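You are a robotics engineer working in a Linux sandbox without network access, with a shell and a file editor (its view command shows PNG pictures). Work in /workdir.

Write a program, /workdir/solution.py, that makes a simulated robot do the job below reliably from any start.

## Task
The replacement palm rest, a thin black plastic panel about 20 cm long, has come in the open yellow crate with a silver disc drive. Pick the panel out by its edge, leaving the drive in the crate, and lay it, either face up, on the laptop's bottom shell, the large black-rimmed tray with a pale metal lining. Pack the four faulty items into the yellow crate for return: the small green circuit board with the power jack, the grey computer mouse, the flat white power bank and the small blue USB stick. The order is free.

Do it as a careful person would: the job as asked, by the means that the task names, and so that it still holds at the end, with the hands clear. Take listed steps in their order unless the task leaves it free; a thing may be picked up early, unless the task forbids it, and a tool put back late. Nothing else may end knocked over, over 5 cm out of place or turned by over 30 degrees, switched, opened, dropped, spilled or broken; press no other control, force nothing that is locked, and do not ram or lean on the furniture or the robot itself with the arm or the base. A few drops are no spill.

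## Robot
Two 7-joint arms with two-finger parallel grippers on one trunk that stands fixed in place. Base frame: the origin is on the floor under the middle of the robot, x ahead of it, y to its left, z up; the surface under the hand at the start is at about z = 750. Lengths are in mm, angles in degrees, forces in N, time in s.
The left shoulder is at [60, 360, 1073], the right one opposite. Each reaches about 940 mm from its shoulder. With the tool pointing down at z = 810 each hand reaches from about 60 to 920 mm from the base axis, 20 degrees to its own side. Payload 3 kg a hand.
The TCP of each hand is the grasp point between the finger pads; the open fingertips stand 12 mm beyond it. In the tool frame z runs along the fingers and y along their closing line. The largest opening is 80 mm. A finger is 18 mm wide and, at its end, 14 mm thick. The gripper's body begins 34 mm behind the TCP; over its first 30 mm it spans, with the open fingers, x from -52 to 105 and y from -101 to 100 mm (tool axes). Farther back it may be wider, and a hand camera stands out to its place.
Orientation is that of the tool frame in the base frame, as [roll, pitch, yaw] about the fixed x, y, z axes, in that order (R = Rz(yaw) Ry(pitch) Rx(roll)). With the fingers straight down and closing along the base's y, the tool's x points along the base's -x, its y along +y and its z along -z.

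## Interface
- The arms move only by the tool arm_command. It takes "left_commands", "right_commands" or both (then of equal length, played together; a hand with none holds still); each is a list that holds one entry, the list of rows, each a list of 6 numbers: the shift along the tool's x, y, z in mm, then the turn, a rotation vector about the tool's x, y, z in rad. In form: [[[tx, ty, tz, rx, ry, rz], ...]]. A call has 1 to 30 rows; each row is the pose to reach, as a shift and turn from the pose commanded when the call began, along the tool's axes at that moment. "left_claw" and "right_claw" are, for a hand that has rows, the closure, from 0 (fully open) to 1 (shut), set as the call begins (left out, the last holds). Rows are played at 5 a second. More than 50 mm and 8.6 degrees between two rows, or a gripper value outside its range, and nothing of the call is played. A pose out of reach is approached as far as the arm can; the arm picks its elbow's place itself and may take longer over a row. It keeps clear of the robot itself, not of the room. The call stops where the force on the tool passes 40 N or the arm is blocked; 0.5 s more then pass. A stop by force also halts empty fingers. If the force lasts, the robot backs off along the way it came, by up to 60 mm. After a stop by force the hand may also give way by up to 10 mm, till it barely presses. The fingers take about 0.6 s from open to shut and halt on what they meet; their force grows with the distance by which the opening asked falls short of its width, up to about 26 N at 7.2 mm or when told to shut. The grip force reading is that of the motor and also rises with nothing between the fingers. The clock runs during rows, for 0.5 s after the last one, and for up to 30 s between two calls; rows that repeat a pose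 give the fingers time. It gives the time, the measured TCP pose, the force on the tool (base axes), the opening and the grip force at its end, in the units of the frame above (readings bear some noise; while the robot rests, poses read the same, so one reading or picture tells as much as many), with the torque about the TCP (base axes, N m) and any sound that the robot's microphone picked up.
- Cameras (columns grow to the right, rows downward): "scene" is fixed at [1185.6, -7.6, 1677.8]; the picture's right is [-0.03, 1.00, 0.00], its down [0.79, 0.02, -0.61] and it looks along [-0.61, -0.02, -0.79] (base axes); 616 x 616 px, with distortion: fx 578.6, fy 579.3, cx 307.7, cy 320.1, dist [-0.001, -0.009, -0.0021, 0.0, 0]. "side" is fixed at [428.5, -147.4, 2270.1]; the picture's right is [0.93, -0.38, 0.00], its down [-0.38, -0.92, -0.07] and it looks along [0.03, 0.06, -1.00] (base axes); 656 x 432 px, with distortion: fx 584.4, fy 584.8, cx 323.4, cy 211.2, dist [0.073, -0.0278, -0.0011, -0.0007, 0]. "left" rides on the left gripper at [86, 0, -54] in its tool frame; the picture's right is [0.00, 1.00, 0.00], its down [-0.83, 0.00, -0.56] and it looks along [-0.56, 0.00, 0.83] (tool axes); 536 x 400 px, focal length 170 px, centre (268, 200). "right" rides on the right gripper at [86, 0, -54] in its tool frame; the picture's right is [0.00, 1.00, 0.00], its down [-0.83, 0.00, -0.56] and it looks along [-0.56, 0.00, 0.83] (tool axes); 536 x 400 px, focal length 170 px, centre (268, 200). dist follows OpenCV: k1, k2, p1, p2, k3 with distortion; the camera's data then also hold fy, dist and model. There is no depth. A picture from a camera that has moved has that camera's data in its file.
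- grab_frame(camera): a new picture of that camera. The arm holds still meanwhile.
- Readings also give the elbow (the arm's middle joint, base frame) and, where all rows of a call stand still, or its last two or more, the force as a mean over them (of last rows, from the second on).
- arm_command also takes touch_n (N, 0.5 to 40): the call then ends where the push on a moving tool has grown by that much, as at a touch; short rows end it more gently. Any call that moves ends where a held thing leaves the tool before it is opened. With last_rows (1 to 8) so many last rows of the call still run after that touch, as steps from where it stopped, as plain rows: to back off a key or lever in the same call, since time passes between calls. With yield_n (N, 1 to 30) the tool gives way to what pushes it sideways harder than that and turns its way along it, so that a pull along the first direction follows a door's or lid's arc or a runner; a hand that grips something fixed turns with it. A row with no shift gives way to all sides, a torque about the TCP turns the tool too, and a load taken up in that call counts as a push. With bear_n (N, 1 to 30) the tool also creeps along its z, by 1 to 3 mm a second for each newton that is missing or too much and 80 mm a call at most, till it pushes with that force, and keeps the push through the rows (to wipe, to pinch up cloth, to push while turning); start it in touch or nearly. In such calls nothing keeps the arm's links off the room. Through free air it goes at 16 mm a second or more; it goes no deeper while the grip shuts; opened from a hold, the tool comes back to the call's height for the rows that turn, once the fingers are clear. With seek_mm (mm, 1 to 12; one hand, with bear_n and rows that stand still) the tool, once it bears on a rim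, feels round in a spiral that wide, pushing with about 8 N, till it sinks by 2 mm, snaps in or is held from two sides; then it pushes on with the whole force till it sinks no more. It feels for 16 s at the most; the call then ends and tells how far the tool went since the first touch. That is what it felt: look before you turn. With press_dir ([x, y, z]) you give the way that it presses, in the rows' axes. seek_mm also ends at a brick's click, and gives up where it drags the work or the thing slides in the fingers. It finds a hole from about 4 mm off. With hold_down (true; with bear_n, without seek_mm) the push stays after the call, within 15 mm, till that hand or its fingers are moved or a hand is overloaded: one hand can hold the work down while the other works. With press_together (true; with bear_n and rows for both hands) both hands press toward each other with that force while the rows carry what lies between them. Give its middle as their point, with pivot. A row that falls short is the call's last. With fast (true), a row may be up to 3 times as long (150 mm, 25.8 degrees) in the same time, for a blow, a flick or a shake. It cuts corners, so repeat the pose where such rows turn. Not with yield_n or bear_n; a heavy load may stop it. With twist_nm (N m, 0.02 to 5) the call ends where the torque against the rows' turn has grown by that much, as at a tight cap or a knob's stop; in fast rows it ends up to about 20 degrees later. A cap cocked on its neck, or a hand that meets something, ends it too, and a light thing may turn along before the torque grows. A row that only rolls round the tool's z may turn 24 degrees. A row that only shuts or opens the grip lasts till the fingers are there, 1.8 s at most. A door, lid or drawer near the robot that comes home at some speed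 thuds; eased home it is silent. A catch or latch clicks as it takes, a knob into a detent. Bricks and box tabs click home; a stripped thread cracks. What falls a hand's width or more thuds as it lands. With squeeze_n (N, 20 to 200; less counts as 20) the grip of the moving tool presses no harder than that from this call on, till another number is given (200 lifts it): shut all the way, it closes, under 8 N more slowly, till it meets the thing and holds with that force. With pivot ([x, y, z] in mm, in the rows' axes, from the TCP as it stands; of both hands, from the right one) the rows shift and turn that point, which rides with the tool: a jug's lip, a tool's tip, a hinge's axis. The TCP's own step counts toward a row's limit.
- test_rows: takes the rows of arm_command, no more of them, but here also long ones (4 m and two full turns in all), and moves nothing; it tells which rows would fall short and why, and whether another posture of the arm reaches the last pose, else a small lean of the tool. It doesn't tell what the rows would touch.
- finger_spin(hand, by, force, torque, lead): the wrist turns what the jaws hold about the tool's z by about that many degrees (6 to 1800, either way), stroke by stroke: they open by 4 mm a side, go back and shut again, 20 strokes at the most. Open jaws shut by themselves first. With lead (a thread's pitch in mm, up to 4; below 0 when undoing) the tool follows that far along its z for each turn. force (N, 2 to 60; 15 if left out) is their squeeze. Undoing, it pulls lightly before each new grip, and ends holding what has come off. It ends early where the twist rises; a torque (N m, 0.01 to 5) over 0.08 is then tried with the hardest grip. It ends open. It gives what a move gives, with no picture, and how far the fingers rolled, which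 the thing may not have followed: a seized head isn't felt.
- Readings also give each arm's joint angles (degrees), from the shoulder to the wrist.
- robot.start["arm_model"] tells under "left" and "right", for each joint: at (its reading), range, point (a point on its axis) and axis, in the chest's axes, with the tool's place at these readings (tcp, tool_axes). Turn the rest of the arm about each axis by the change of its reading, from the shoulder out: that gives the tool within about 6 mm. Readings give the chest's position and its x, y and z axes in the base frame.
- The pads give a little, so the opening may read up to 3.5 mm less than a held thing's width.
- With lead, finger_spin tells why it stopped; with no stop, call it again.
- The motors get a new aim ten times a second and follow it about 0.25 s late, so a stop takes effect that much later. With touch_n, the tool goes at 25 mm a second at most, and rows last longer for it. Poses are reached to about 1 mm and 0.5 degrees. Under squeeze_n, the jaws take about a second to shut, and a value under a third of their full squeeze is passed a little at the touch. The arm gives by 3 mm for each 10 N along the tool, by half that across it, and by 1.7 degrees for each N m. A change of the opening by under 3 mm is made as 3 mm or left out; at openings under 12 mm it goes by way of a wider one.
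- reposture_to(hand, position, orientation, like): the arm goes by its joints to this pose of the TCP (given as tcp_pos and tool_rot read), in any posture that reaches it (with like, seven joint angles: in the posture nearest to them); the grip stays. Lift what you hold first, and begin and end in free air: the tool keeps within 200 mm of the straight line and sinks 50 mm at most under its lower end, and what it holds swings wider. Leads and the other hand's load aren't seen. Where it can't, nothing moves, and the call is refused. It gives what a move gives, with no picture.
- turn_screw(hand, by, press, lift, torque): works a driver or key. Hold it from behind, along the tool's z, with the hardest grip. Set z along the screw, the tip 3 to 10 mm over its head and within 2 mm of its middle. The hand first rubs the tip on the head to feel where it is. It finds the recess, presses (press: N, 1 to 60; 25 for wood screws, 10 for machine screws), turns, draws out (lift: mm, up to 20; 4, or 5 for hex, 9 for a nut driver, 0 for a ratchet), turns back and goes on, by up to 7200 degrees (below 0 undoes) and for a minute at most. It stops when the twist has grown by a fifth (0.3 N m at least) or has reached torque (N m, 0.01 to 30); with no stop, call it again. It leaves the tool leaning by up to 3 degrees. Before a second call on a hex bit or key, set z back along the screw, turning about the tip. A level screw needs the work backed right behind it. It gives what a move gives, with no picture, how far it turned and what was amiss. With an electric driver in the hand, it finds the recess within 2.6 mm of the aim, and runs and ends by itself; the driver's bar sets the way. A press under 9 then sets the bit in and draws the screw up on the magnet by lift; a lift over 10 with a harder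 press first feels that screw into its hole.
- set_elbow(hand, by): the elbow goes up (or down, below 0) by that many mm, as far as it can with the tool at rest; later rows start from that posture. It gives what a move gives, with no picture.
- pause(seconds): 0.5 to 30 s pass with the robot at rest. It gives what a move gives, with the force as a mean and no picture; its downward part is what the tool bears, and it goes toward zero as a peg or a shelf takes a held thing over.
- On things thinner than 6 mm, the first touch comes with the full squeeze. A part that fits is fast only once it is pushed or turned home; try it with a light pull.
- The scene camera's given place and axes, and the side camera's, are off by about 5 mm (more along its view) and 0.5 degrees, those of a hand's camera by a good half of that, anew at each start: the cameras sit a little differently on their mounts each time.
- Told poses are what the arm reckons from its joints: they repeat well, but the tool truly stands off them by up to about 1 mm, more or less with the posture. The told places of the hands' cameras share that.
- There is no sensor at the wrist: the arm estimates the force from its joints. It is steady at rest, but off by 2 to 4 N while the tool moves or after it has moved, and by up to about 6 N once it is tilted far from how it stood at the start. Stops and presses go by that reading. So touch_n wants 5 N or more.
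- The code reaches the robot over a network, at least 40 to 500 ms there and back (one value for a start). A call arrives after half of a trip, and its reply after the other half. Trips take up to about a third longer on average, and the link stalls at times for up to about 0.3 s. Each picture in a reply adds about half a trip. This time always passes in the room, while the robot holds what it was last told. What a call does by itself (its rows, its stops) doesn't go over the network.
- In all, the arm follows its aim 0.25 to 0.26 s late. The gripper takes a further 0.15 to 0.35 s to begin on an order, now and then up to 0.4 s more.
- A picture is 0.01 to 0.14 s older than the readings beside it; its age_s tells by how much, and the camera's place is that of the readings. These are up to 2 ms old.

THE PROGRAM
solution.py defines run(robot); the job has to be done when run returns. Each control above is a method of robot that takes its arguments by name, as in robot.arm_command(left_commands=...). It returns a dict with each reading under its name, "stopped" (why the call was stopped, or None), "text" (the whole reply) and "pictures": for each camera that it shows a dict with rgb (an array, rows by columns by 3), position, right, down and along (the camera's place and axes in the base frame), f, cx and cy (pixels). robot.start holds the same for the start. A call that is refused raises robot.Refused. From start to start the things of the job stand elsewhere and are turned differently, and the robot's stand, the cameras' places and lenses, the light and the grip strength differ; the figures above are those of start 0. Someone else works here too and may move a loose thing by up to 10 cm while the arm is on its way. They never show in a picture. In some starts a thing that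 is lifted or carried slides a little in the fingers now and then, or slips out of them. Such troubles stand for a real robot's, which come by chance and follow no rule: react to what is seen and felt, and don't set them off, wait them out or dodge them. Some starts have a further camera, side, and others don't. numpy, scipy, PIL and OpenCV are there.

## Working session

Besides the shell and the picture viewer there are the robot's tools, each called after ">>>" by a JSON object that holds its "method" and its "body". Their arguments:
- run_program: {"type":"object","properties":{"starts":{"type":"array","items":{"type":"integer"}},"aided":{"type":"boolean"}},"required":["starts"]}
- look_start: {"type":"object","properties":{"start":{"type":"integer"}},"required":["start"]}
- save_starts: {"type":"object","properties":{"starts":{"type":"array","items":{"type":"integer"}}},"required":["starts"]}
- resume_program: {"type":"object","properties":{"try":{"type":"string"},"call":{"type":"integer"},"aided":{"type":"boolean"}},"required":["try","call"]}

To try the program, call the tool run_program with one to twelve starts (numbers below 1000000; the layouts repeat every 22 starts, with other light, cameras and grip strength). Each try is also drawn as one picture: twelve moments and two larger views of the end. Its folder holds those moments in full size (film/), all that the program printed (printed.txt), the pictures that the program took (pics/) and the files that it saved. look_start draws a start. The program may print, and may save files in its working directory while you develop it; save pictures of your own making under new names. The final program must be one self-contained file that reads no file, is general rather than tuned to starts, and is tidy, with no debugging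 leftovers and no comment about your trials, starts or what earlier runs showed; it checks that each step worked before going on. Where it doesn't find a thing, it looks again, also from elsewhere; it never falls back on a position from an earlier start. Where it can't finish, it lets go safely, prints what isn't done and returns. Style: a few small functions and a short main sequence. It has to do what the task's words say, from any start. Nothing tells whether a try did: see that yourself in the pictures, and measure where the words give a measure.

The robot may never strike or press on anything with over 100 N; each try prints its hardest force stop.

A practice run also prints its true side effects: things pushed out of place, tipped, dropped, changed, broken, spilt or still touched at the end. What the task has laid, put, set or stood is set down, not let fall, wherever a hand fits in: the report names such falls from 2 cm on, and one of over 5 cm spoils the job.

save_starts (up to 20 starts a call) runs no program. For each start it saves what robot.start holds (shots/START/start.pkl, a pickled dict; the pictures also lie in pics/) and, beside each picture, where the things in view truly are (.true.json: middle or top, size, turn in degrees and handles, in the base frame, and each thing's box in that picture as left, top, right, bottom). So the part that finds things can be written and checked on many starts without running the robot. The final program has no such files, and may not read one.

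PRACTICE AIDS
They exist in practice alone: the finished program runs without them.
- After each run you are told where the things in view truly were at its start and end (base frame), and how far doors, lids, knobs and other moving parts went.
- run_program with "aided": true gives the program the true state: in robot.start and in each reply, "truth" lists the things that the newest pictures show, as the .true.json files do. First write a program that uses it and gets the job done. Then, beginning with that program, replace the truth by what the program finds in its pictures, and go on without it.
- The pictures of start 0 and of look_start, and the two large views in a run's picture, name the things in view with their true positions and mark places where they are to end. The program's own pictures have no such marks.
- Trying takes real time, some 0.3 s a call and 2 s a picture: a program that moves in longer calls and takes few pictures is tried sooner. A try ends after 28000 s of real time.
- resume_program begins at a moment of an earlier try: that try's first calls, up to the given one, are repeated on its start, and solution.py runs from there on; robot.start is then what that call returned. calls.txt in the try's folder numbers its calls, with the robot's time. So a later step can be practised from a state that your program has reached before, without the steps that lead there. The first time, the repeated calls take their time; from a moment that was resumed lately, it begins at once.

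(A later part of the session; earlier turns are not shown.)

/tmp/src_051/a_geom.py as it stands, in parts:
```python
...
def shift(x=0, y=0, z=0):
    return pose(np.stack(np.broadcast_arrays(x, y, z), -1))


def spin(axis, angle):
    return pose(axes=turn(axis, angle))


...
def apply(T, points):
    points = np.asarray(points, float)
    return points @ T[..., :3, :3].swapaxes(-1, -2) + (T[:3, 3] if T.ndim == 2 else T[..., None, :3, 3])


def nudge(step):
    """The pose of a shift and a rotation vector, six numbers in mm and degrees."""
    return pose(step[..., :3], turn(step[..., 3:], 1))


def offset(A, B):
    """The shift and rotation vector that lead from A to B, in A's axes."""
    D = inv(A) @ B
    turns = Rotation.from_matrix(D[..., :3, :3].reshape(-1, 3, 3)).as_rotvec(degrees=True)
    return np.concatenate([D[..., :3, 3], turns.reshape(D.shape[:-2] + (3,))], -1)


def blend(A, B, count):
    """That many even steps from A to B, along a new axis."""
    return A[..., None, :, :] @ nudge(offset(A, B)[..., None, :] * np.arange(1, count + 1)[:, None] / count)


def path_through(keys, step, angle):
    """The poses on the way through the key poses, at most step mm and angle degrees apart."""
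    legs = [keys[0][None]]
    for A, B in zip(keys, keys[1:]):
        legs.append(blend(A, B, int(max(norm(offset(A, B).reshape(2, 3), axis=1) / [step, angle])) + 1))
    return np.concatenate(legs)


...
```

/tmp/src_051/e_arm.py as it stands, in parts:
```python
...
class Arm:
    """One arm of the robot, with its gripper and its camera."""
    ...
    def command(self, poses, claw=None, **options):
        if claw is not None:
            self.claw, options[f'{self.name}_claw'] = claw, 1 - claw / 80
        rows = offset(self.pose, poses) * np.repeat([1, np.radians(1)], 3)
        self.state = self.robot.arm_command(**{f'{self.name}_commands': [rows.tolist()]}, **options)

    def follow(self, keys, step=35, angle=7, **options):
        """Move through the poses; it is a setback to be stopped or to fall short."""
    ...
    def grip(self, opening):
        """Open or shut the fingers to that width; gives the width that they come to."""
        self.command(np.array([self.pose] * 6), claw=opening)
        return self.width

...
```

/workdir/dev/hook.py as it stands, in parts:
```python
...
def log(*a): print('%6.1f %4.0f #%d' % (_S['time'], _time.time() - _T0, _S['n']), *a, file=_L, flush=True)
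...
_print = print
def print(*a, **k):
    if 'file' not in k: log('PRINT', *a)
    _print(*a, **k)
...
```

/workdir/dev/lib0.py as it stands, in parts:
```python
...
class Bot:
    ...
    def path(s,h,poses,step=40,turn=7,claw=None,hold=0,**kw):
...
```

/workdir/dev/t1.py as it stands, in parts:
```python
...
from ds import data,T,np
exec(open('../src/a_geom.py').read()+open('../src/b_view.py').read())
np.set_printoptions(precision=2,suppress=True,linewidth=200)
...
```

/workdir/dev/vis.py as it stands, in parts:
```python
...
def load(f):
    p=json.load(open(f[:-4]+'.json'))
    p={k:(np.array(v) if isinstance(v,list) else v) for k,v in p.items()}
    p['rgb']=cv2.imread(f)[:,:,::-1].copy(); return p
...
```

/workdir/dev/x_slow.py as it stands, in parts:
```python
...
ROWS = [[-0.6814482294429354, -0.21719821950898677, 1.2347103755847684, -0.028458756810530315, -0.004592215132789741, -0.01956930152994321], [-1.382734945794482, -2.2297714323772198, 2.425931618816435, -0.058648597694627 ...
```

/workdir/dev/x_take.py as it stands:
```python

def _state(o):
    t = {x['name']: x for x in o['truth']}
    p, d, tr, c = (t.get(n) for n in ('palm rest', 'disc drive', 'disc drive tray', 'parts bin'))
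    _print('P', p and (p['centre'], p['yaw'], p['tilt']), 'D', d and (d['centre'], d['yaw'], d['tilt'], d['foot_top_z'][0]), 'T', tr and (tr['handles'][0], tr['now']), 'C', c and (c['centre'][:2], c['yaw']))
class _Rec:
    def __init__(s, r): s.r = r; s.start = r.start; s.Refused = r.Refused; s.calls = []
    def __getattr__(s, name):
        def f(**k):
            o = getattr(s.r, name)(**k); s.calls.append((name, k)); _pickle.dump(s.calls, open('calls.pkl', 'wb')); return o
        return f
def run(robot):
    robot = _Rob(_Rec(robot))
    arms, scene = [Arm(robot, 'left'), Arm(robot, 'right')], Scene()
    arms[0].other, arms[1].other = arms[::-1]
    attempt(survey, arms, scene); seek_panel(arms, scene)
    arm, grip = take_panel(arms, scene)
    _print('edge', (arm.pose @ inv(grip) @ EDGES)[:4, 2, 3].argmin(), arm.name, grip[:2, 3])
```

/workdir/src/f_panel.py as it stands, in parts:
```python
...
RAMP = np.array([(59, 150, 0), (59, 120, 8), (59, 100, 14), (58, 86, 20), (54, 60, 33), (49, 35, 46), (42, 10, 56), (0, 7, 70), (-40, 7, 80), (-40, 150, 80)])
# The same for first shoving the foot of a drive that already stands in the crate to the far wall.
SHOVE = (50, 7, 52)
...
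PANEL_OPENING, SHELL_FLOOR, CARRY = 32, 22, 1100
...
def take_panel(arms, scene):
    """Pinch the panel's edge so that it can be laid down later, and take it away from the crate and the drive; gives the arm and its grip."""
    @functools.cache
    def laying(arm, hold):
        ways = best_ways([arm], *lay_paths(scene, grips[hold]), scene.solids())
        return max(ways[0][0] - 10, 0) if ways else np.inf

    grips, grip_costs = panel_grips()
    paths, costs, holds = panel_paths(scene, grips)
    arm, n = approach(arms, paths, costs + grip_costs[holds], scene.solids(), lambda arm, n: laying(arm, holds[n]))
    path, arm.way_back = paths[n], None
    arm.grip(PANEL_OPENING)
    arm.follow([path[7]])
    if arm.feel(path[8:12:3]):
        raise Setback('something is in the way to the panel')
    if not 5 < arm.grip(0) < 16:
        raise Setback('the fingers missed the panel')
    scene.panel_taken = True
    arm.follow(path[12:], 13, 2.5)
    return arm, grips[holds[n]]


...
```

>>> {"method": "resume_program", "body": {"try": "057_start46", "call": 41, "aided": true}}

```text
start 46: the program ran to its end; ended at 123 s after 19 calls; force stops 0; side effects: palm rest is still touched; picture: runs/060_start46/film.png
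truly, at the start (base frame, mm): palm rest middle [360.0, -50.0, 881.0], turned 180.0 degrees; laptop bottom shell middle [731.0, -17.0, 775.0], turned 90.0 degrees; power bank middle [434.0, 476.0, 757.0], turned 99.0 degrees; parts bin middle [394.0, -112.0, 812.0], turned 118.0 degrees; power jack board middle [326.0, 148.0, 757.0], turned -44.0 degrees; computer mouse middle [465.0, -319.0, 769.0], turned 131.0 degrees; usb stick middle [514.0, 115.0, 754.0], turned -148.0 degrees; disc drive tray middle [352.0, -69.0, 889.0], slid to 0.0 (shut 0.0, open 95.0); disc drive middle [356.0, -58.0, 890.0], turned -173.0 degrees; tweezers leg middle [552.0, 253.0, 754.0], turned to -0.0 degrees (shut 0.0, open 6.0); tweezers middle [558.0, 256.0, 754.0], turned 90.0 degrees; steel parts dish middle [630.0, 300.0, 759.0], turned 86.0 degrees; small plastic cup middle [600.0, 480.0, 772.0], turned 90.0 degrees; modem card middle [778.0, 265.0, 754.0], turned 78.0 degrees; laptop speaker middle [783.0, 224.0, 756.0], turned 105.0 degrees; foam swab middle [618.0, 534.0, 753.0], turned 1.0 degrees
truly, at the end (base frame, mm): palm rest middle [381.0, -87.0, 871.0], turned -152.0 degrees; laptop bottom shell middle [731.0, -17.0, 775.0], turned 90.0 degrees; power bank middle [434.0, 476.0, 757.0], turned 99.0 degrees; parts bin middle [395.0, -115.0, 812.0], turned 118.0 degrees; power jack board middle [326.0, 148.0, 757.0], turned -44.0 degrees; computer mouse middle [465.0, -319.0, 769.0], turned 131.0 degrees; usb stick middle [514.0, 115.0, 754.0], turned -148.0 degrees; disc drive middle [401.0, -124.0, 853.0], turned -152.0 degrees; disc drive tray middle [401.0, -133.0, 846.0], slid to 0.0 (shut 0.0, open 95.0); tweezers middle [558.0, 256.0, 754.0], turned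 90.0 degrees; tweezers leg middle [552.0, 253.0, 754.0], turned to -0.0 degrees (shut 0.0, open 6.0); soldering iron cord middle [732.0, -277.0, 777.0]; soldering iron plug middle [615.0, -470.0, 807.0], turned 90.0 degrees; laptop display middle [746.0, -31.0, 758.0], turned 90.0 degrees; display hinge rail middle [790.0, -215.0, 754.0], turned 177.0 degrees; steel parts dish middle [630.0, 300.0, 759.0], turned 86.0 degrees
truly, parts that move: disc drive tray slides from 0 (shut) to 95 (open) mm: 0 at the start, 0 to 0 on the way, 0 at the end; tweezers leg turns from 0 (shut) to 6 (open) degrees: -0 at the start, -0 to -0 on the way, -0 at the end; disc drive eject button slides from 0 (shut) to 2 (open) mm: -0 at the start, -0 to 0.1 on the way, -0 at the end
0, 12) D ([376.0, -88.0, 890.0], -145.0, 12) T 0.0 C ([394.0, -112.0], 118.0) ([425.0, -134.0, 876.0], -0.0)
P ([375.0, -77.0, 881.0], -152.0, 14) D ([376.0, -88.0, 888.0], -145.0, 14) T 0.0 C ([394.0, -112.0], 118.0) ([424.0, -134.0, 873.0], -0.0)
P ([376.0, -79.0, 880.0], -152.0, 14) D ([377.0, -90.0, 887.0], -145.0, 14) T 0.0 C ([394.0, -112.0], 118.0) ([426.0, -135.0, 871.0], -0.0)
P ([377.0, -79.0, 879.0], -152.0, 16) D ([378.0, -89.0, 885.0], -145.0, 16) T 0.0 C ([394.0, -112.0], 118.0) ([427.0, -135.0, 867.0], -0.0)
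P ([376.0, -79.0, 878.0], -152.0, 18) D ([377.0, -90.0, 884.0], -145.0, 18) T 0.0 C ([394.0, -112.0], 118.0) ([425.0, -135.0, 864.0], -0.0)
P ([376.0, -80.0, 877.0], -152.0, 19) D ([384.0, -103.0, 878.0], -145.0, 19) T 0.0 C ([394.0, -112.0], 118.0) ([431.0, -148.0, 857.0], -0.0)
P ([377.0, -80.0, 877.0], -152.0, 20) D ([397.0, -117.0, 871.0], -151.0, 20) T 0.0 C ([394.0, -112.0], 118.0) ([439.0, -166.0, 848.0], -0.0)
P ([378.0, -80.0, 876.0], -152.0, 22) D ([398.0, -118.0, 869.0], -152.0, 22) T 0.0 C ([394.0, -113.0], 118.0) ([439.0, -167.0, 844.0], 0.0)
P ([377.0, -82.0, 874.0], -152.0, 23) D ([397.0, -118.0, 866.0], -152.0, 23) T 0.0 C ([394.0, -113.0], 118.0) ([439.0, -167.0, 841.0], -0.0)
P ([378.0, -83.0, 875.0], -152.0, 24) D ([398.0, -119.0, 866.0], -152.0, 24) T 0.0 C ([394.0, -113.0], 118.0) ([438.0, -167.0, 839.0], -0.0)
P ([379.0, -83.0, 874.0], -152.0, 25) D ([399.0, -119.0, 864.0], -152.0, 25) T 0.0 C ([394.0, -113.0], 118.0) ([439.0, -167.0, 836.0], 0.1)
P ([379.0, -84.0, 873.0], -152.0, 27) D ([399.0, -120.0, 862.0], -152.0, 27) T 0.0 C ([394.0, -113.0], 118.0) ([438.0, -167.0, 832.0], -0.0)
P ([379.0, -84.0, 872.0], -152.0, 28) D ([399.0, -120.0, 860.0], -152.0, 28) T 0.0 C ([394.0, -113.0], 118.0) ([439.0, -167.0, 829.0], -0.0)
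P ([380.0, -84.0, 872.0], -152.0, 29) D ([400.0, -121.0, 859.0], -152.0, 29) T 0.0 C ([394.0, -113.0], 118.0) ([439.0, -166.0, 826.0], -0.0)
P ([379.0, -86.0, 872.0], -152.0, 31) D ([400.0, -122.0, 858.0], -152.0, 31) T 0.0 C ([394.0, -113.0], 118.0) ([438.0, -167.0, 824.0], -0.0)
P ([380.0, -86.0, 871.0], -152.0, 32) D ([400.0, -123.0, 855.0], -152.0, 32) T 0.0 C ([395.0, -114.0], 118.0) ([439.0, -167.0, 819.0], -0.0)
P ([381.0, -87.0, 870.0], -152.0, 33) D ([401.0, -124.0, 853.0], -152.0, 33) T 0.0 C ([395.0, -114.0], 118.0) ([440.0, -167.0, 816.0], -0.0)
P ([381.0, -87.0, 871.0], -152.0, 33) D ([401.0, -124.0, 853.0], -152.0, 33) T 0.0 C ([395.0, -114.0], 118.0) ([439.0, -168.0, 816.0], -0.0)
```

```bash
cd /workdir; python3 - <<'E'
p='src/a_geom.py'; s=open(p).read()
s=s.replace('''    """The poses on the way through the key poses, at most step mm and angle degrees apart."""
    legs = [keys[0][None]]
    for A, B in zip(keys, keys[1:]):
        legs.append(blend(A, B, int(max(norm(offset(A, B).reshape(2, 3), axis=1) / [step, angle])) + 1))
''','''    """The poses on the way through the key poses, at most step mm and angle degrees apart; each leg may have its own angle."""
    legs = [keys[0][None]]
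    for A, B, most in zip(keys, keys[1:], np.broadcast_to(angle, len(keys) - 1)):
        legs.append(blend(A, B, int(max(norm(offset(A, B).reshape(2, 3), axis=1) / [step, most])) + 1))
''')
open(p,'w').write(s)
p='src/f_panel.py'; s=open(p).read()
s=s.replace('''# The same for first shoving''','''# Between these tilts the drive begins to slide; they are passed slowly, so that it meets the wall gently.
SLIDING = (15, 28)
# The same for first shoving''').replace('''# The same for first shoving the foot of a drive that already stands in the crate to the far wall.''','''# A pose on the ramp that first shoves the foot of a drive that already stands in the crate to the far wall.''')
s=s.replace('''    path, arm.way_back = paths[n], None
    arm.grip(PANEL_OPENING)''','''    path, grip, arm.way_back = paths[n], grips[holds[n]], None
    arm.grip(PANEL_OPENING)''')
s=s.replace('''    arm.follow(path[12:], 13, 2.5)
    return arm, grips[holds[n]]''','''    tilts = np.degrees(np.arccos((path[12:] @ inv(grip))[:, 2, 2].clip(-1, 1)))
    arm.follow(path[12:], 13, np.where((SLIDING[0] < tilts) & (tilts < SLIDING[1]), 0.4, 2.5))
    return arm, grip''')
open(p,'w').write(s)
E
grep -n -A14 "INHAND palm" runs/034_start167/log.txt | head -40 | cut -c1-200; grep -n -B3 -A3 TRAY runs/034_start167/log.txt | cut -c1-200
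```

```text
64:  94.2  116 #41       INHAND palm rest [10.9  2.2 98.7] tilt 0
65-  99.6  127 #42       truth moved palm rest [360.0, -50.0, 882.0] -> [399.0, -40.0, 880.0] -151.0 14
66-  99.6  127 #42       truth moved disc drive tray [352.0, -69.0, 889.0] -> [400.0, -58.0, 892.0] None None
67-  99.6  127 #42       truth moved disc drive [356.0, -58.0, 890.0] -> [398.0, -47.0, 891.0] -144.0 14
68-  99.6  127 #42       arm r 23 [477.8 -96.2 900. ] [ 103.   -5. -132.] w 8.8 F [1.0, -0.3, -5.0] q [ 30  37 -20 108  60 107 -61]  
69- 105.0  139 #43       truth moved palm rest [399.0, -40.0, 880.0] -> [389.0, -25.0, 854.0] -151.0 65
70- 105.0  139 #43       truth moved parts bin [380.0, -6.0, 812.0] -> [378.0, 1.0, 812.0] 119.0 0
71- 105.0  139 #43       truth moved disc drive tray [400.0, -58.0, 892.0] -> [353.0, 9.0, 816.0] None None
72- 105.0  139 #43       truth moved disc drive [398.0, -47.0, 891.0] -> [354.0, 18.0, 808.0] -151.0 53
73- 105.0  139 #43       arm r 23 [446.3 -39.  933.7] [ 154.  -18. -143.] w 8.8 F [0.8, 0.4, -2.2] q [ 55  15 -24 121  32  70 -20]  
74- 110.3  151 #44       arm r 23 [ 412.8  -68.1 1105.6] [ 170.   -6. -151.] w 8.8 F [0.1, 0.2, -2.7] q [ 65 -16 -27 129   4  70   9]  
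75- 110.3  151 #44 take_panel (array([ 45. , -90.3]), array([-0.3,  0.9]))
76- 110.3  151 #44 best_ways (144, 6, (np.float64(13.7), 5.8, 'right'))
77- 113.9  157 #45       arm r 13 [ 665.9   31.5 1101.2] [-119.  -10. -108.] w 8.8 F [-0.9, 0.7, -2.8] q [ 67  23 -29  99 -63  50   4]  
78- 115.9  162 #46       truth moved palm rest [740.0, -12.0, 1055.0] -> [743.0, -13.0, 871.0] -91.0 150
131- 192.2  265 #78       truth moved usb stick [422.0, 52.0, 904.0] -> [417.0, 62.0, 779.0] 118.0 9
132- 192.2  265 #78       truth moved disc drive [354.0, 18.0, 808.0] -> [362.0, 0.0, 760.0] -151.0 0
133- 192.2  265 #78       truth moved disc drive tray [353.0, 9.0, 816.0] -> [366.0, -17.0, 759.0] None None
134: 192.2  265 #78       TRAY disc drive tray 6.4
135- 192.2  265 #78       truth moved disc drive eject button [385.0, -12.0, 862.0] -> [409.0, -58.0, 760.0] None None
136- 192.2  265 #78       arm l 17 [423.5  50.6 793.9] [180.  -8. 118.] w 16.6 F [0.7, -1.2, 1.4] q [ 11  26  28 134 -28  34   0]  
137- 194.3  269 #79       truth moved usb stick [417.0, 62.0, 779.0] -> [416.0, 64.0, 758.0] 118.0 0
```

```bash
cd /workdir; ./mk src/*.py dev/hook.py dev/x_take.py
```

```text
(no output)
```

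>>> {"method": "run_program", "body": {"starts": [46,68,70,80,87,66,79,71], "aided": true}}

```text
start 46: the program ran to its end; ended at 112 s after 44 calls; force stops 0; side effects: disc drive tipped; palm rest is still touched; picture: runs/061_start46/film.png
truly, at the start (base frame, mm): palm rest middle [360.0, -50.0, 881.0], turned 180.0 degrees; laptop bottom shell middle [731.0, -17.0, 775.0], turned 90.0 degrees; power bank middle [434.0, 476.0, 757.0], turned 99.0 degrees; parts bin middle [394.0, -112.0, 812.0], turned 118.0 degrees; power jack board middle [326.0, 148.0, 757.0], turned -44.0 degrees; computer mouse middle [465.0, -319.0, 769.0], turned 131.0 degrees; usb stick middle [514.0, 115.0, 754.0], turned -148.0 degrees; disc drive tray middle [352.0, -69.0, 889.0], slid to 0.0 (shut 0.0, open 95.0); disc drive middle [356.0, -58.0, 890.0], turned -173.0 degrees; tweezers leg middle [552.0, 253.0, 754.0], turned to -0.0 degrees (shut 0.0, open 6.0); tweezers middle [558.0, 256.0, 754.0], turned 90.0 degrees; steel parts dish middle [630.0, 300.0, 759.0], turned 86.0 degrees; small plastic cup middle [600.0, 480.0, 772.0], turned 90.0 degrees; modem card middle [778.0, 265.0, 754.0], turned 78.0 degrees; laptop speaker middle [783.0, 224.0, 756.0], turned 105.0 degrees; foam swab middle [618.0, 534.0, 753.0], turned 1.0 degrees
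truly, at the end (base frame, mm): palm rest middle [371.0, -69.0, 1001.0], turned -152.0 degrees; laptop bottom shell middle [731.0, -17.0, 775.0], turned 90.0 degrees; power bank middle [434.0, 476.0, 757.0], turned 99.0 degrees; parts bin middle [396.0, -117.0, 812.0], turned 118.0 degrees; power jack board middle [326.0, 148.0, 757.0], turned -44.0 degrees; computer mouse middle [465.0, -319.0, 769.0], turned 131.0 degrees; usb stick middle [514.0, 115.0, 754.0], turned -148.0 degrees; disc drive middle [411.0, -136.0, 811.0], turned -152.0 degrees; disc drive tray middle [409.0, -143.0, 802.0], slid to 0.0 (shut 0.0, open 95.0)
truly, parts that move: disc drive tray slides from 0 (shut) to 95 (open) mm: 0 at the start, 0 to 0 on the way, 0 at the end; tweezers leg turns from 0 (shut) to 6 (open) degrees: -0 at the start, -0 to -0 on the way, -0 at the end; bit case lid turns from 0 (shut) to 180 (open) degrees: 180 at the start, 180 to 180 on the way, 180 at the end; bench socket switch turns from -14 (shut) to 14 (open) degrees: -14 at the start, -14 to -14 on the way, -14 at the end
edge 3 left [30.  90.3]

start 68: the program ran to its end; ended at 114 s after 44 calls; force stops 0; side effects: palm rest is still touched; picture: runs/061_start68/film.png
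truly, at the start (base frame, mm): palm rest middle [360.0, -50.0, 881.0], turned -180.0 degrees; laptop bottom shell middle [731.0, -17.0, 775.0], turned 90.0 degrees; power bank middle [434.0, 476.0, 757.0], turned 99.0 degrees; parts bin middle [394.0, -112.0, 812.0], turned 118.0 degrees; power jack board middle [326.0, 148.0, 757.0], turned -44.0 degrees; computer mouse middle [465.0, -319.0, 769.0], turned 131.0 degrees; usb stick middle [514.0, 115.0, 754.0], turned -148.0 degrees; tweezers leg middle [552.0, 253.0, 754.0], turned to -0.0 degrees (shut 0.0, open 6.0); tweezers middle [558.0, 256.0, 754.0], turned 90.0 degrees; steel parts dish middle [630.0, 300.0, 759.0], turned 86.0 degrees; soldering iron cord middle [732.0, -277.0, 777.0]; soldering iron plug middle [615.0, -470.0, 807.0], turned 90.0 degrees; small plastic cup middle [600.0, 480.0, 772.0], turned 90.0 degrees; disc drive tray middle [352.0, -69.0, 889.0], slid to 0.0 (shut 0.0, open 95.0); disc drive middle [356.0, -58.0, 890.0], turned -173.0 degrees; modem card middle [778.0, 265.0, 754.0], turned 78.0 degrees
truly, at the end (base frame, mm): palm rest middle [370.0, -67.0, 1000.0], turned -152.0 degrees; laptop bottom shell middle [731.0, -17.0, 775.0], turned 90.0 degrees; power bank middle [434.0, 476.0, 757.0], turned 99.0 degrees; parts bin middle [396.0, -116.0, 812.0], turned 118.0 degrees; power jack board middle [326.0, 148.0, 757.0], turned -44.0 degrees; computer mouse middle [465.0, -319.0, 769.0], turned 131.0 degrees; usb stick middle [514.0, 115.0, 754.0], turned -148.0 degrees; disc drive middle [394.0, -111.0, 760.0], turned -152.0 degrees; disc drive tray middle [394.0, -123.0, 759.0], slid to 0.0 (shut 0.0, open 95.0); tweezers middle [558.0, 256.0, 754.0], turned 90.0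 degrees; tweezers leg middle [552.0, 253.0, 754.0], turned to -0.0 degrees (shut 0.0, open 6.0); laptop display middle [746.0, -31.0, 758.0], turned 90.0 degrees
truly, parts that move: tweezers leg turns from 0 (shut) to 6 (open) degrees: -0 at the start, -0 to -0 on the way, -0 at the end; disc drive tray slides from 0 (shut) to 95 (open) mm: 0 at the start, 0 to 0 on the way, 0 at the end; bit case lid turns from 0 (shut) to 180 (open) degrees: 180 at the start, 180 to 180 on the way, 180 at the end; bench socket switch turns from -14 (shut) to 14 (open) degrees: -14 at the start, -14 to -14 on the way, -14 at the end
edge 3 left [77.5 75. ]

start 70: the program ran to its end; ended at 132 s after 45 calls; force stops 0; side effects: palm rest is still touched; picture: runs/061_start70/film.png
truly, at the start (base frame, mm): palm rest middle [360.0, -50.0, 881.0], turned 180.0 degrees; laptop bottom shell middle [731.0, -17.0, 775.0], turned 90.0 degrees; power bank middle [305.0, 483.0, 757.0], turned 167.0 degrees; parts bin middle [440.0, -77.0, 812.0], turned -163.0 degrees; power jack board middle [407.0, 142.0, 757.0], turned 132.0 degrees; computer mouse middle [375.0, -288.0, 769.0], turned -5.0 degrees; usb stick middle [352.0, 243.0, 754.0], turned -1.0 degrees; disc drive middle [356.0, -58.0, 890.0], turned -173.0 degrees; disc drive tray middle [352.0, -69.0, 889.0], slid to 0.0 (shut 0.0, open 95.0); soldering iron cord middle [732.0, -277.0, 777.0]; laptop display middle [746.0, -31.0, 758.0], turned 90.0 degrees; display hinge rail middle [791.0, -215.0, 754.0], turned 177.0 degrees; copper braid coil middle [843.0, -233.0, 752.0], turned 90.0 degrees; white aerial wire middle [858.0, -90.0, 762.0]; soldering iron plug middle [615.0, -470.0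, 807.0], turned 90.0 degrees; grey aerial wire middle [891.0, -96.0, 769.0]
truly, at the end (base frame, mm): palm rest middle [483.0, -44.0, 1002.0], turned 107.0 degrees; laptop bottom shell middle [731.0, -17.0, 775.0], turned 90.0 degrees; power bank middle [305.0, 483.0, 757.0], turned 167.0 degrees; parts bin middle [435.0, -78.0, 812.0], turned -163.0 degrees; power jack board middle [407.0, 142.0, 757.0], turned 132.0 degrees; computer mouse middle [375.0, -288.0, 769.0], turned -5.0 degrees; usb stick middle [352.0, 243.0, 754.0], turned -1.0 degrees; disc drive middle [433.0, -66.0, 760.0], turned 107.0 degrees; disc drive tray middle [421.0, -64.0, 759.0], slid to 0.0 (shut 0.0, open 95.0); laptop display middle [746.0, -31.0, 758.0], turned 90.0 degrees; tweezers middle [558.0, 256.0, 754.0], turned 90.0 degrees; tweezers leg middle [552.0, 253.0, 754.0], turned to -0.0 degrees (shut 0.0, open 6.0)
truly, parts that move: disc drive tray slides from 0 (shut) to 95 (open) mm: 0 at the start, 0 to 0 on the way, 0 at the end; tweezers leg turns from 0 (shut) to 6 (open) degrees: -0 at the start, -0 to -0 on the way, -0 at the end; bit case lid turns from 0 (shut) to 180 (open) degrees: 180 at the start, 180 to 180 on the way, 180 at the end; bench socket switch turns from -14 (shut) to 14 (open) degrees: -14 at the start, -14 to -14 on the way, -14 at the end
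edge 3 left [ 0.  90.3]

start 80: the program ran to its end; ended at 127 s after 44 calls; force stops 0; side effects: palm rest is still touched; picture: runs/061_start80/film.png
truly, at the start (base frame, mm): palm rest middle [410.0, 0.0, 881.0], turned 180.0 degrees; laptop bottom shell middle [781.0, 33.0, 775.0], turned 90.0 degrees; power bank middle [448.0, 549.0, 757.0], turned 44.0 degrees; parts bin middle [446.0, -38.0, 812.0], turned 124.0 degrees; power jack board middle [536.0, 293.0, 757.0], turned -14.0 degrees; computer mouse middle [380.0, -364.0, 769.0], turned -21.0 degrees; usb stick middle [461.0, 204.0, 754.0], turned 92.0 degrees; disc drive middle [406.0, -8.0, 890.0], turned -173.0 degrees; disc drive tray middle [402.0, -19.0, 889.0], slid to 0.0 (shut 0.0, open 95.0); soldering iron cord middle [782.0, -227.0, 777.0]; laptop display middle [796.0, 19.0, 758.0], turned 90.0 degrees; tweezers leg middle [602.0, 303.0, 754.0], turned to -0.0 degrees (shut 0.0, open 6.0); tweezers middle [608.0, 306.0, 754.0], turned 90.0 degrees; display hinge rail middle [840.0, -165.0, 754.0], turned 177.0 degrees; soldering iron plug middle [665.0, -420.0, 807.0], turned 90.0 degrees; steel parts dish middle [680.0, 350.0, 759.0], turned 86.0 degrees
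truly, at the end (base frame, mm): palm rest middle [418.0, 5.0, 1000.0], turned -146.0 degrees; laptop bottom shell middle [781.0, 33.0, 775.0], turned 90.0 degrees; power bank middle [448.0, 549.0, 757.0], turned 44.0 degrees; parts bin middle [449.0, -42.0, 812.0], turned 124.0 degrees; power jack board middle [536.0, 293.0, 757.0], turned -14.0 degrees; computer mouse middle [380.0, -364.0, 769.0], turned -21.0 degrees; usb stick middle [461.0, 204.0, 754.0], turned 92.0 degrees; disc drive middle [448.0, -37.0, 760.0], turned -146.0 degrees; disc drive tray middle [450.0, -49.0, 759.0], slid to 0.0 (shut 0.0, open 95.0)
truly, parts that move: disc drive tray slides from 0 (shut) to 95 (open) mm: 0 at the start, 0 to 0 on the way, 0 at the end; tweezers leg turns from 0 (shut) to 6 (open) degrees: -0 at the start, -0 to -0 on the way, -0 at the end; bit case lid turns from 0 (shut) to 180 (open) degrees: 180 at the start, 180 to 180 on the way, 180 at the end; bench socket switch turns from -14 (shut) to 14 (open) degrees: -14 at the start, -14 to -14 on the way, -14 at the end; disc drive eject button slides from 0 (shut) to 2 (open) mm: -0 at the start, -0 to -0 on the way, -0 at the end
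edge 3 left [-15.   90.3]

start 87: the program ran to its end; ended at 103 s after 44 calls; force stops 0; side effects: palm rest is still touched; picture: runs/061_start87/film.png
truly, at the start (base frame, mm): palm rest middle [360.0, -100.0, 881.0], turned -180.0 degrees; laptop bottom shell middle [731.0, -67.0, 775.0], turned 90.0 degrees; power bank middle [397.0, 459.0, 757.0], turned -165.0 degrees; parts bin middle [412.0, -129.0, 812.0], turned -88.0 degrees; power jack board middle [376.0, 294.0, 757.0], turned -54.0 degrees; computer mouse middle [374.0, -367.0, 769.0], turned 31.0 degrees; usb stick middle [505.0, 129.0, 754.0], turned 48.0 degrees; disc drive middle [356.0, -108.0, 890.0], turned -173.0 degrees; disc drive tray middle [352.0, -119.0, 889.0], slid to 0.0 (shut 0.0, open 95.0); small plastic cup middle [600.0, 430.0, 772.0], turned 90.0 degrees; steel parts dish middle [630.0, 250.0, 759.0], turned 86.0 degrees; tweezers leg middle [552.0, 203.0, 754.0], turned to -0.0 degrees (shut 0.0, open 6.0); tweezers middle [558.0, 206.0, 754.0], turned 90.0 degrees; foam swab middle [618.0, 484.0, 753.0], turned 1.0 degrees
truly, at the end (base frame, mm): palm rest middle [410.0, -77.0, 1001.0], turned -179.0 degrees; laptop bottom shell middle [731.0, -67.0, 775.0], turned 90.0 degrees; power bank middle [397.0, 459.0, 757.0], turned -165.0 degrees; parts bin middle [412.0, -133.0, 812.0], turned -88.0 degrees; power jack board middle [376.0, 294.0, 757.0], turned -54.0 degrees; computer mouse middle [374.0, -367.0, 769.0], turned 31.0 degrees; usb stick middle [505.0, 129.0, 754.0], turned 48.0 degrees; disc drive middle [413.0, -127.0, 760.0], turned -178.0 degrees; disc drive tray middle [408.0, -138.0, 759.0], slid to 0.0 (shut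 0.0, open 95.0); tweezers middle [558.0, 206.0, 754.0], turned 90.0 degrees
truly, parts that move: disc drive tray slides from 0 (shut) to 95 (open) mm: 0 at the start, 0 to 0 on the way, 0 at the end; tweezers leg turns from 0 (shut) to 6 (open) degrees: -0 at the start, -0 to -0 on the way, -0 at the end; multimeter dial turns from 0 (shut) to 120 (open) degrees: 0 at the start, 0 to 0 on the way, 0 at the end; bit case lid turns from 0 (shut) to 180 (open) degrees: 180 at the start, 180 to 180 on the way, 180 at the end; bench socket switch turns from -14 (shut) to 14 (open) degrees: -14 at the start, -14 to -14 on the way, -14 at the end
edge 3 left [ 0.  90.3]

start 66: the program ran to its end; ended at 115 s after 46 calls; force stops 0; side effects: palm rest is still touched; picture: runs/061_start66/film.png
truly, at the start (base frame, mm): palm rest middle [460.0, -50.0, 881.0], turned 180.0 degrees; laptop bottom shell middle [831.0, -17.0, 775.0], turned 90.0 degrees; power bank middle [554.0, 332.0, 758.0], turned -73.0 degrees; parts bin middle [524.0, -16.0, 812.0], turned -130.0 degrees; power jack board middle [392.0, 188.0, 757.0], turned 86.0 degrees; computer mouse middle [456.0, -447.0, 769.0], turned -24.0 degrees; usb stick middle [561.0, 195.0, 754.0], turned 17.0 degrees; disc drive tray middle [452.0, -69.0, 889.0], slid to 0.0 (shut 0.0, open 95.0); disc drive middle [456.0, -58.0, 890.0], turned -173.0 degrees; tweezers leg middle [652.0, 253.0, 754.0], turned to -0.0 degrees (shut 0.0, open 6.0); tweezers middle [658.0, 256.0, 754.0], turned 90.0 degrees; steel parts dish middle [730.0, 300.0, 759.0], turned 86.0 degrees; small plastic cup middle [700.0, 480.0, 772.0], turned 90.0 degrees; soldering iron plug middle [715.0, -470.0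, 807.0], turned 90.0 degrees; soldering iron cord middle [832.0, -277.0, 777.0]; foam swab middle [718.0, 534.0, 753.0], turned 1.0 degrees
truly, at the end (base frame, mm): palm rest middle [474.0, -42.0, 1009.0], turned 137.0 degrees; laptop bottom shell middle [831.0, -17.0, 775.0], turned 90.0 degrees; power bank middle [554.0, 332.0, 758.0], turned -73.0 degrees; parts bin middle [529.0, -11.0, 812.0], turned -131.0 degrees; power jack board middle [392.0, 188.0, 757.0], turned 86.0 degrees; computer mouse middle [456.0, -447.0, 769.0], turned -24.0 degrees; usb stick middle [561.0, 195.0, 754.0], turned 17.0 degrees; disc drive tray middle [512.0, -6.0, 759.0], slid to 0.0 (shut 0.0, open 95.0); disc drive middle [523.0, -2.0, 760.0], turned 139.0 degrees
truly, parts that move: disc drive tray slides from 0 (shut) to 95 (open) mm: 0 at the start, 0 to 0 on the way, 0 at the end; tweezers leg turns from 0 (shut) to 6 (open) degrees: -0 at the start, -0 to -0 on the way, -0 at the end; bit case lid turns from 0 (shut) to 180 (open) degrees: 180 at the start, 180 to 180 on the way, 180 at the end; disc drive eject button slides from 0 (shut) to 2 (open) mm: -0 at the start, -0 to -0 on the way, -0 at the end; bench socket switch turns from -14 (shut) to 14 (open) degrees: -14 at the start, -14 to -14 on the way, -14 at the end
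edge 1 right [ 45.  -90.3]

start 79: the program ran to its end; ended at 106 s after 45 calls; force stops 0; side effects: palm rest is still touched; picture: runs/061_start79/film.png
truly, at the start (base frame, mm): palm rest middle [360.0, -50.0, 881.0], turned -180.0 degrees; laptop bottom shell middle [731.0, -17.0, 775.0], turned 90.0 degrees; power bank middle [442.0, 369.0, 758.0], turned 77.0 degrees; parts bin middle [380.0, -6.0, 812.0], turned 118.0 degrees; power jack board middle [305.0, 261.0, 757.0], turned -90.0 degrees; computer mouse middle [413.0, -518.0, 769.0], turned -95.0 degrees; usb stick middle [484.0, 212.0, 754.0], turned 171.0 degrees; disc drive tray middle [352.0, -69.0, 889.0], slid to 0.0 (shut 0.0, open 95.0); disc drive middle [356.0, -58.0, 890.0], turned -173.0 degrees; tweezers leg middle [552.0, 253.0, 754.0], turned to -0.0 degrees (shut 0.0, open 6.0); tweezers middle [558.0, 256.0, 754.0], turned 90.0 degrees; steel parts dish middle [630.0, 300.0, 759.0], turned 86.0 degrees; small plastic cup middle [600.0, 480.0, 772.0], turned 90.0 degrees
truly, at the end (base frame, mm): palm rest middle [387.0, -61.0, 1008.0], turned -155.0 degrees; laptop bottom shell middle [731.0, -17.0, 775.0], turned 90.0 degrees; power bank middle [442.0, 369.0, 758.0], turned 77.0 degrees; parts bin middle [378.0, -2.0, 812.0], turned 118.0 degrees; power jack board middle [305.0, 261.0, 757.0], turned -90.0 degrees; computer mouse middle [413.0, -518.0, 769.0], turned -95.0 degrees; usb stick middle [484.0, 212.0, 754.0], turned 171.0 degrees; disc drive tray middle [369.0, -15.0, 759.0], slid to 0.0 (shut 0.0, open 95.0); disc drive middle [368.0, -4.0, 760.0], turned -152.0 degrees
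truly, parts that move: disc drive tray slides from 0 (shut) to 95 (open) mm: 0 at the start, 0 to 0 on the way, 0 at the end; tweezers leg turns from 0 (shut) to 6 (open) degrees: -0 at the start, -0 to -0 on the way, -0 at the end; bit case lid turns from 0 (shut) to 180 (open) degrees: 180 at the start, 180 to 180 on the way, 180 at the end; bench socket switch turns from -14 (shut) to 14 (open) degrees: -14 at the start, -14 to -14 on the way, -14 at the end
edge 1 right [ 45.  -90.3]

start 71: the program ran to its end; ended at 101 s after 44 calls; force stops 0; side effects: palm rest is still touched; picture: runs/061_start71/film.png
truly, at the start (base frame, mm): palm rest middle [360.0, -50.0, 881.0], turned -180.0 degrees; laptop bottom shell middle [731.0, -17.0, 775.0], turned 90.0 degrees; power bank middle [375.0, 356.0, 758.0], turned 112.0 degrees; parts bin middle [406.0, -104.0, 812.0], turned 35.0 degrees; power jack board middle [295.0, 130.0, 757.0], turned 120.0 degrees; computer mouse middle [489.0, -402.0, 769.0], turned 143.0 degrees; usb stick middle [380.0, 269.0, 754.0], turned 168.0 degrees; disc drive tray middle [352.0, -69.0, 889.0], slid to 0.0 (shut 0.0, open 95.0); disc drive middle [356.0, -58.0, 890.0], turned -173.0 degrees; tweezers middle [558.0, 256.0, 754.0], turned 90.0 degrees; tweezers leg middle [552.0, 253.0, 754.0], turned to -0.0 degrees (shut 0.0, open 6.0); steel parts dish middle [630.0, 300.0, 759.0], turned 86.0 degrees; modem card middle [778.0, 265.0, 754.0], turned 78.0 degrees; laptop speaker middle [783.0, 224.0, 756.0], turned 105.0 degrees; small plastic cup middle [600.0, 480.0, 772.0], turned 90.0 degrees; bit case lid middle [815.0, 247.0, 753.0], turned to 180.0 degrees (shut 0.0, open 180.0)
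truly, at the end (base frame, mm): palm rest middle [442.0, -75.0, 988.0], turned -148.0 degrees; laptop bottom shell middle [731.0, -17.0, 775.0], turned 90.0 degrees; power bank middle [375.0, 356.0, 758.0], turned 112.0 degrees; parts bin middle [402.0, -107.0, 812.0], turned 34.0 degrees; power jack board middle [295.0, 130.0, 757.0], turned 120.0 degrees; computer mouse middle [489.0, -402.0, 769.0], turned 143.0 degrees; usb stick middle [380.0, 269.0, 754.0], turned 168.0 degrees; disc drive middle [408.0, -119.0, 760.0], turned -146.0 degrees; disc drive tray middle [410.0, -130.0, 759.0], slid to 0.0 (shut 0.0, open 95.0); tweezers middle [558.0, 256.0, 754.0], turned 90.0 degrees; tweezers leg middle [552.0, 253.0, 754.0], turned to -0.0 degrees (shut 0.0, open 6.0); laptop display middle [746.0, -31.0, 758.0], turned 90.0 degrees
truly, parts that move: disc drive tray slides from 0 (shut) to 95 (open) mm: 0 at the start, 0 to 0 on the way, 0 at the end; tweezers leg turns from 0 (shut) to 6 (open) degrees: -0 at the start, -0 to -0 on the way, -0 at the end; bit case lid turns from 0 (shut) to 180 (open) degrees: 180 at the start, 180 to 180 on the way, 180 at the end; bench socket switch turns from -14 (shut) to 14 (open) degrees: -14 at the start, -14 to -14 on the way, -14 at the end
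edge 2 left [77.5 75. ]
```

```bash
cd /workdir; tail -18 runs/061_start46/log.txt | cut -c1-200; ls runs/061_start46/film
```

```text
  89.0  142 #39       arm l 10 [390.1  39.8 878.8] [-90.  -0. 150.] w 31.9 F [0.6, -0.4, -3.2] q [ -6  33  24 132  70  83 -69]  
  91.4  147 #40       arm l 6 [390.1  39.5 879.3] [-90.  -0. 150.] w 8.7 F [0.7, -0.7, -1.0] q [ -6  33  24 132  70  83 -69]  
  91.4  147 #40       INHAND palm rest [-19.   -2.4  92.5] tilt 0
  96.7  159 #41       truth moved palm rest [360.0, -50.0, 881.0] -> [377.0, -79.0, 880.0] -152.0 14
  96.7  159 #41       truth moved disc drive [356.0, -58.0, 890.0] -> [378.0, -90.0, 887.0] -145.0 14
  96.7  159 #41       truth moved disc drive tray [352.0, -69.0, 889.0] -> [380.0, -100.0, 883.0] None None
  96.7  159 #41       arm l 23 [361.8  11.7 900.7] [-102.   -7.  179.] w 8.7 F [1.3, -1.4, -7.4] q [ -5  12  34 152 110  65 -69]  
 102.0  170 #42       truth moved palm rest [377.0, -79.0, 880.0] -> [379.0, -82.0, 874.0] -152.0 24
 102.0  170 #42       truth moved disc drive [378.0, -90.0, 887.0] -> [402.0, -118.0, 866.0] -152.0 24
 102.0  170 #42       truth moved disc drive tray [380.0, -100.0, 883.0] -> [402.0, -128.0, 860.0] None None
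 102.0  170 #42       arm l 23 [365.8   5.  908.5] [-110.  -11. -180.] w 8.7 F [0.7, -0.3, -9.7] q [ -2   8  36 151 109  57 -57]  
 107.0  182 #43       truth moved palm rest [379.0, -82.0, 874.0] -> [390.0, -104.0, 848.0] -152.0 56
 107.0  182 #43       truth moved parts bin [394.0, -113.0, 812.0] -> [396.0, -117.0, 812.0] 118.0 0
 107.0  182 #43       truth moved disc drive [402.0, -118.0, 866.0] -> [411.0, -137.0, 811.0] -152.0 54
 107.0  182 #43       truth moved disc drive tray [402.0, -128.0, 860.0] -> [409.0, -143.0, 802.0] None None
 107.0  182 #43       arm l 22 [392.4 -44.5 921.3] [-141.  -24. -170.] w 8.7 F [-0.5, -0.7, -3.2] q [  6  10  38 138  72  36   0]  
 112.0  190 #44       arm l 22 [ 389.4  -40.8 1089.5] [-170.  -30. -157.] w 8.7 F [1.9, -2.9, -4.2] q [  9  -4  31 122  36  70  50]  
 112.0  190 #44 take_panel (array([30. , 90.3]), array([-0.5, -0.9]))
00_0s.png
01_6s.png
02_18s.png
03_24s.png
04_41s.png
05_47s.png
06_58s.png
07_77s.png
08_89s.png
09_97s.png
10_112s.png
11_112s.png
```

View /workdir/runs/061_start46/film.png

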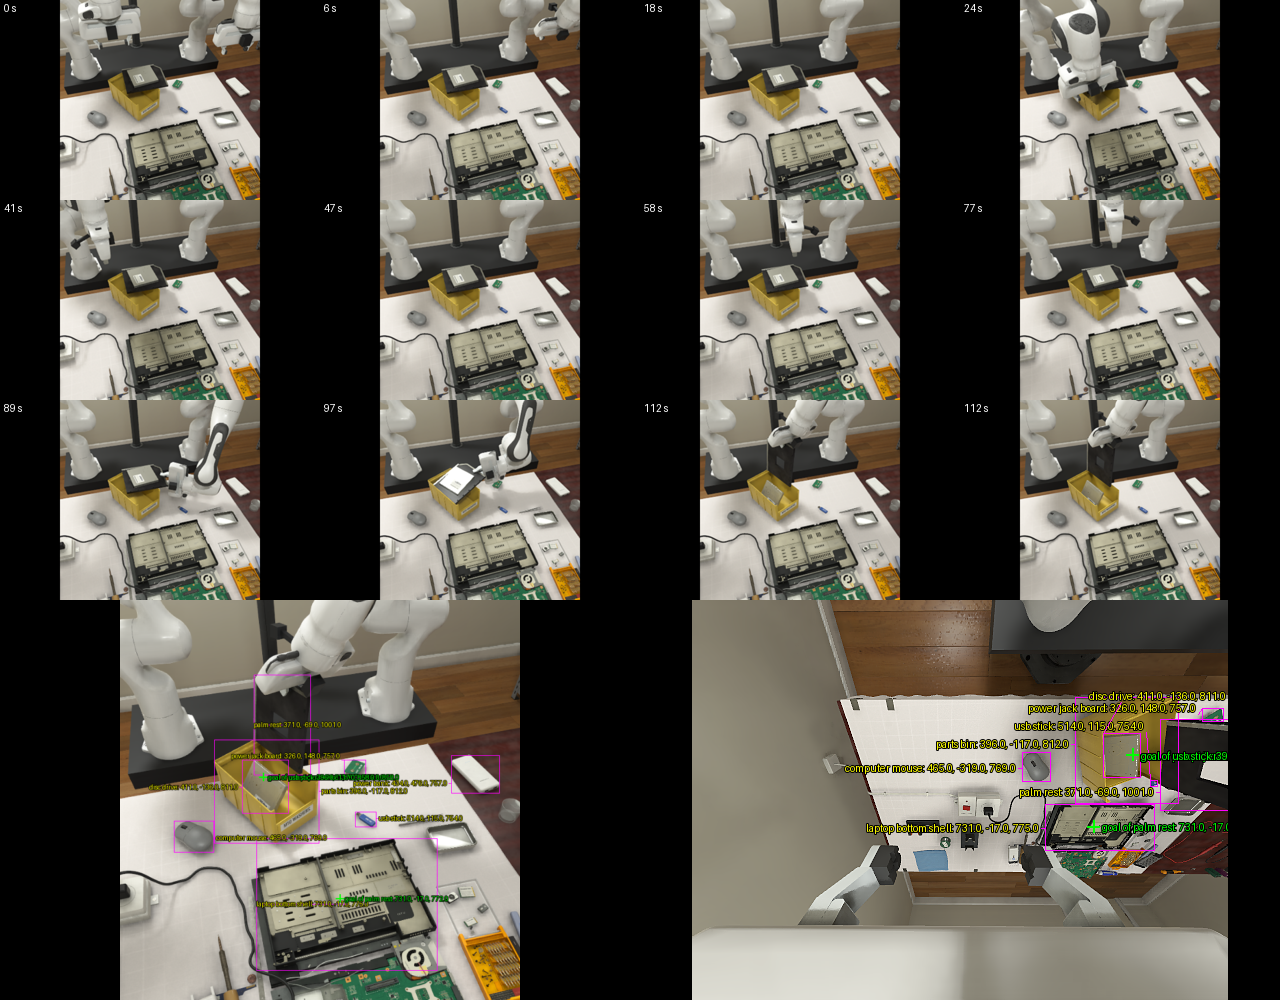

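```bash
cd /workdir; grep -l "drive is not seen" runs/*/printed.txt | while read f; do s=${f#*start}; s=${s%/*}; echo -n "${f:5:3}:$s($((s%22))) "; done; echo; python3 - <<'E'
import glob,re
for f in sorted(glob.glob('/workdir/runs/0[2-6]*/log.txt')):
    s=int(re.findall(r'start(\d+)',f)[0])
    if s%22 in (1,10,15,16,19): continue
    L=open(f).read().split('\n')
    k=[i for i,l in enumerate(L) if 'take_panel' in l]
    if not k: continue
    before=[l for l in L[:k[0]] if 'truth moved disc drive [' in l]
    after=[l for l in L[k[0]:] if 'truth moved disc drive [' in l]
    if before and not before[-1].endswith(' 0'): print(f[14:27],s%22,before[-1].split('->')[1],'| after:',[ (l.split()[2],l.split()[-1]) for l in after[:3]], 'take at',L[k[0]].split()[2])
E
```

```text
024:48(4) 025:54(10) 026:54(10) 027:67(1) 027:76(10) 028:81(15) 028:82(16) 028:85(19) 029:107(19) 031:111(1) 031:120(10) 031:125(15) 031:126(16) 032:148(16) 032:151(19) 033:155(1) 034:164(10) 034:167(13) 034:169(15) 034:170(16) 034:173(19) 035:169(15) 035:177(1) 035:186(10) 037:208(10) 040:213(15) 040:214(16) 040:217(19) 040:221(1) 045:230(10) 046:235(15) 046:236(16) 046:239(19) 046:243(1) 051:252(10) 
024_start48/l 4  [408.0, -90.0, 967.0] -158.0 80 | after: [('#46', '80'), ('#47', '155'), ('#48', '163')] take at #45
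028_start78/l 12  [413.0, -47.0, 810.0] -175.0 51 | after: [('#97', '0')] take at #47
034_start167/ 13  [354.0, 18.0, 808.0] -151.0 53 | after: [('#78', '0')] take at #44
061_start46/l 2  [411.0, -137.0, 811.0] -152.0 54 | after: [] take at #44
```

```bash
cd /workdir; cat > dev/x_jam.py <<'E'

def _state(o, tag=''):
    t = {x['name']: x for x in o['truth']}
    p, d, tr, c, b = (t.get(n) for n in ('palm rest', 'disc drive', 'disc drive tray', 'parts bin', 'disc drive eject button'))
    C = shift(*c['centre'][:2], 750) @ spin(Z, c['yaw'])
    _print(tag, 'P', p and (apply(inv(C), p['centre']).round(), p['tilt']), 'D', d and (apply(inv(C), d['centre']), d['tilt'], d['foot_top_z']), 'T', tr and (apply(inv(C), tr['handles'][0]), tr['now']), 'C', c['centre'][:2], o.get('left_contact_force'))
    return C, d
def run(robot):
    arm = Arm(robot, 'left'); arm.claw = 0
    _state(robot.grab_frame(camera='scene'))
    path = arm.pose @ nudge(np.array(ROWS) / np.repeat([1, np.radians(1)], 3))
    for i in range(0, 12, 2):
        arm.command(path[i:i + 2]); _state(arm.state)
E
python3 - <<'E'
import pickle
C=pickle.load(open('/workdir/runs/061_start46/calls.pkl','rb'))
open('/workdir/dev/x_rows.py','w').write('ROWS = %r\n'%C[43][1]['left_commands'][0])
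E
./mk src/*.py dev/hook.py dev/x_jam.py dev/x_rows.py
```

```text
(no output)
```

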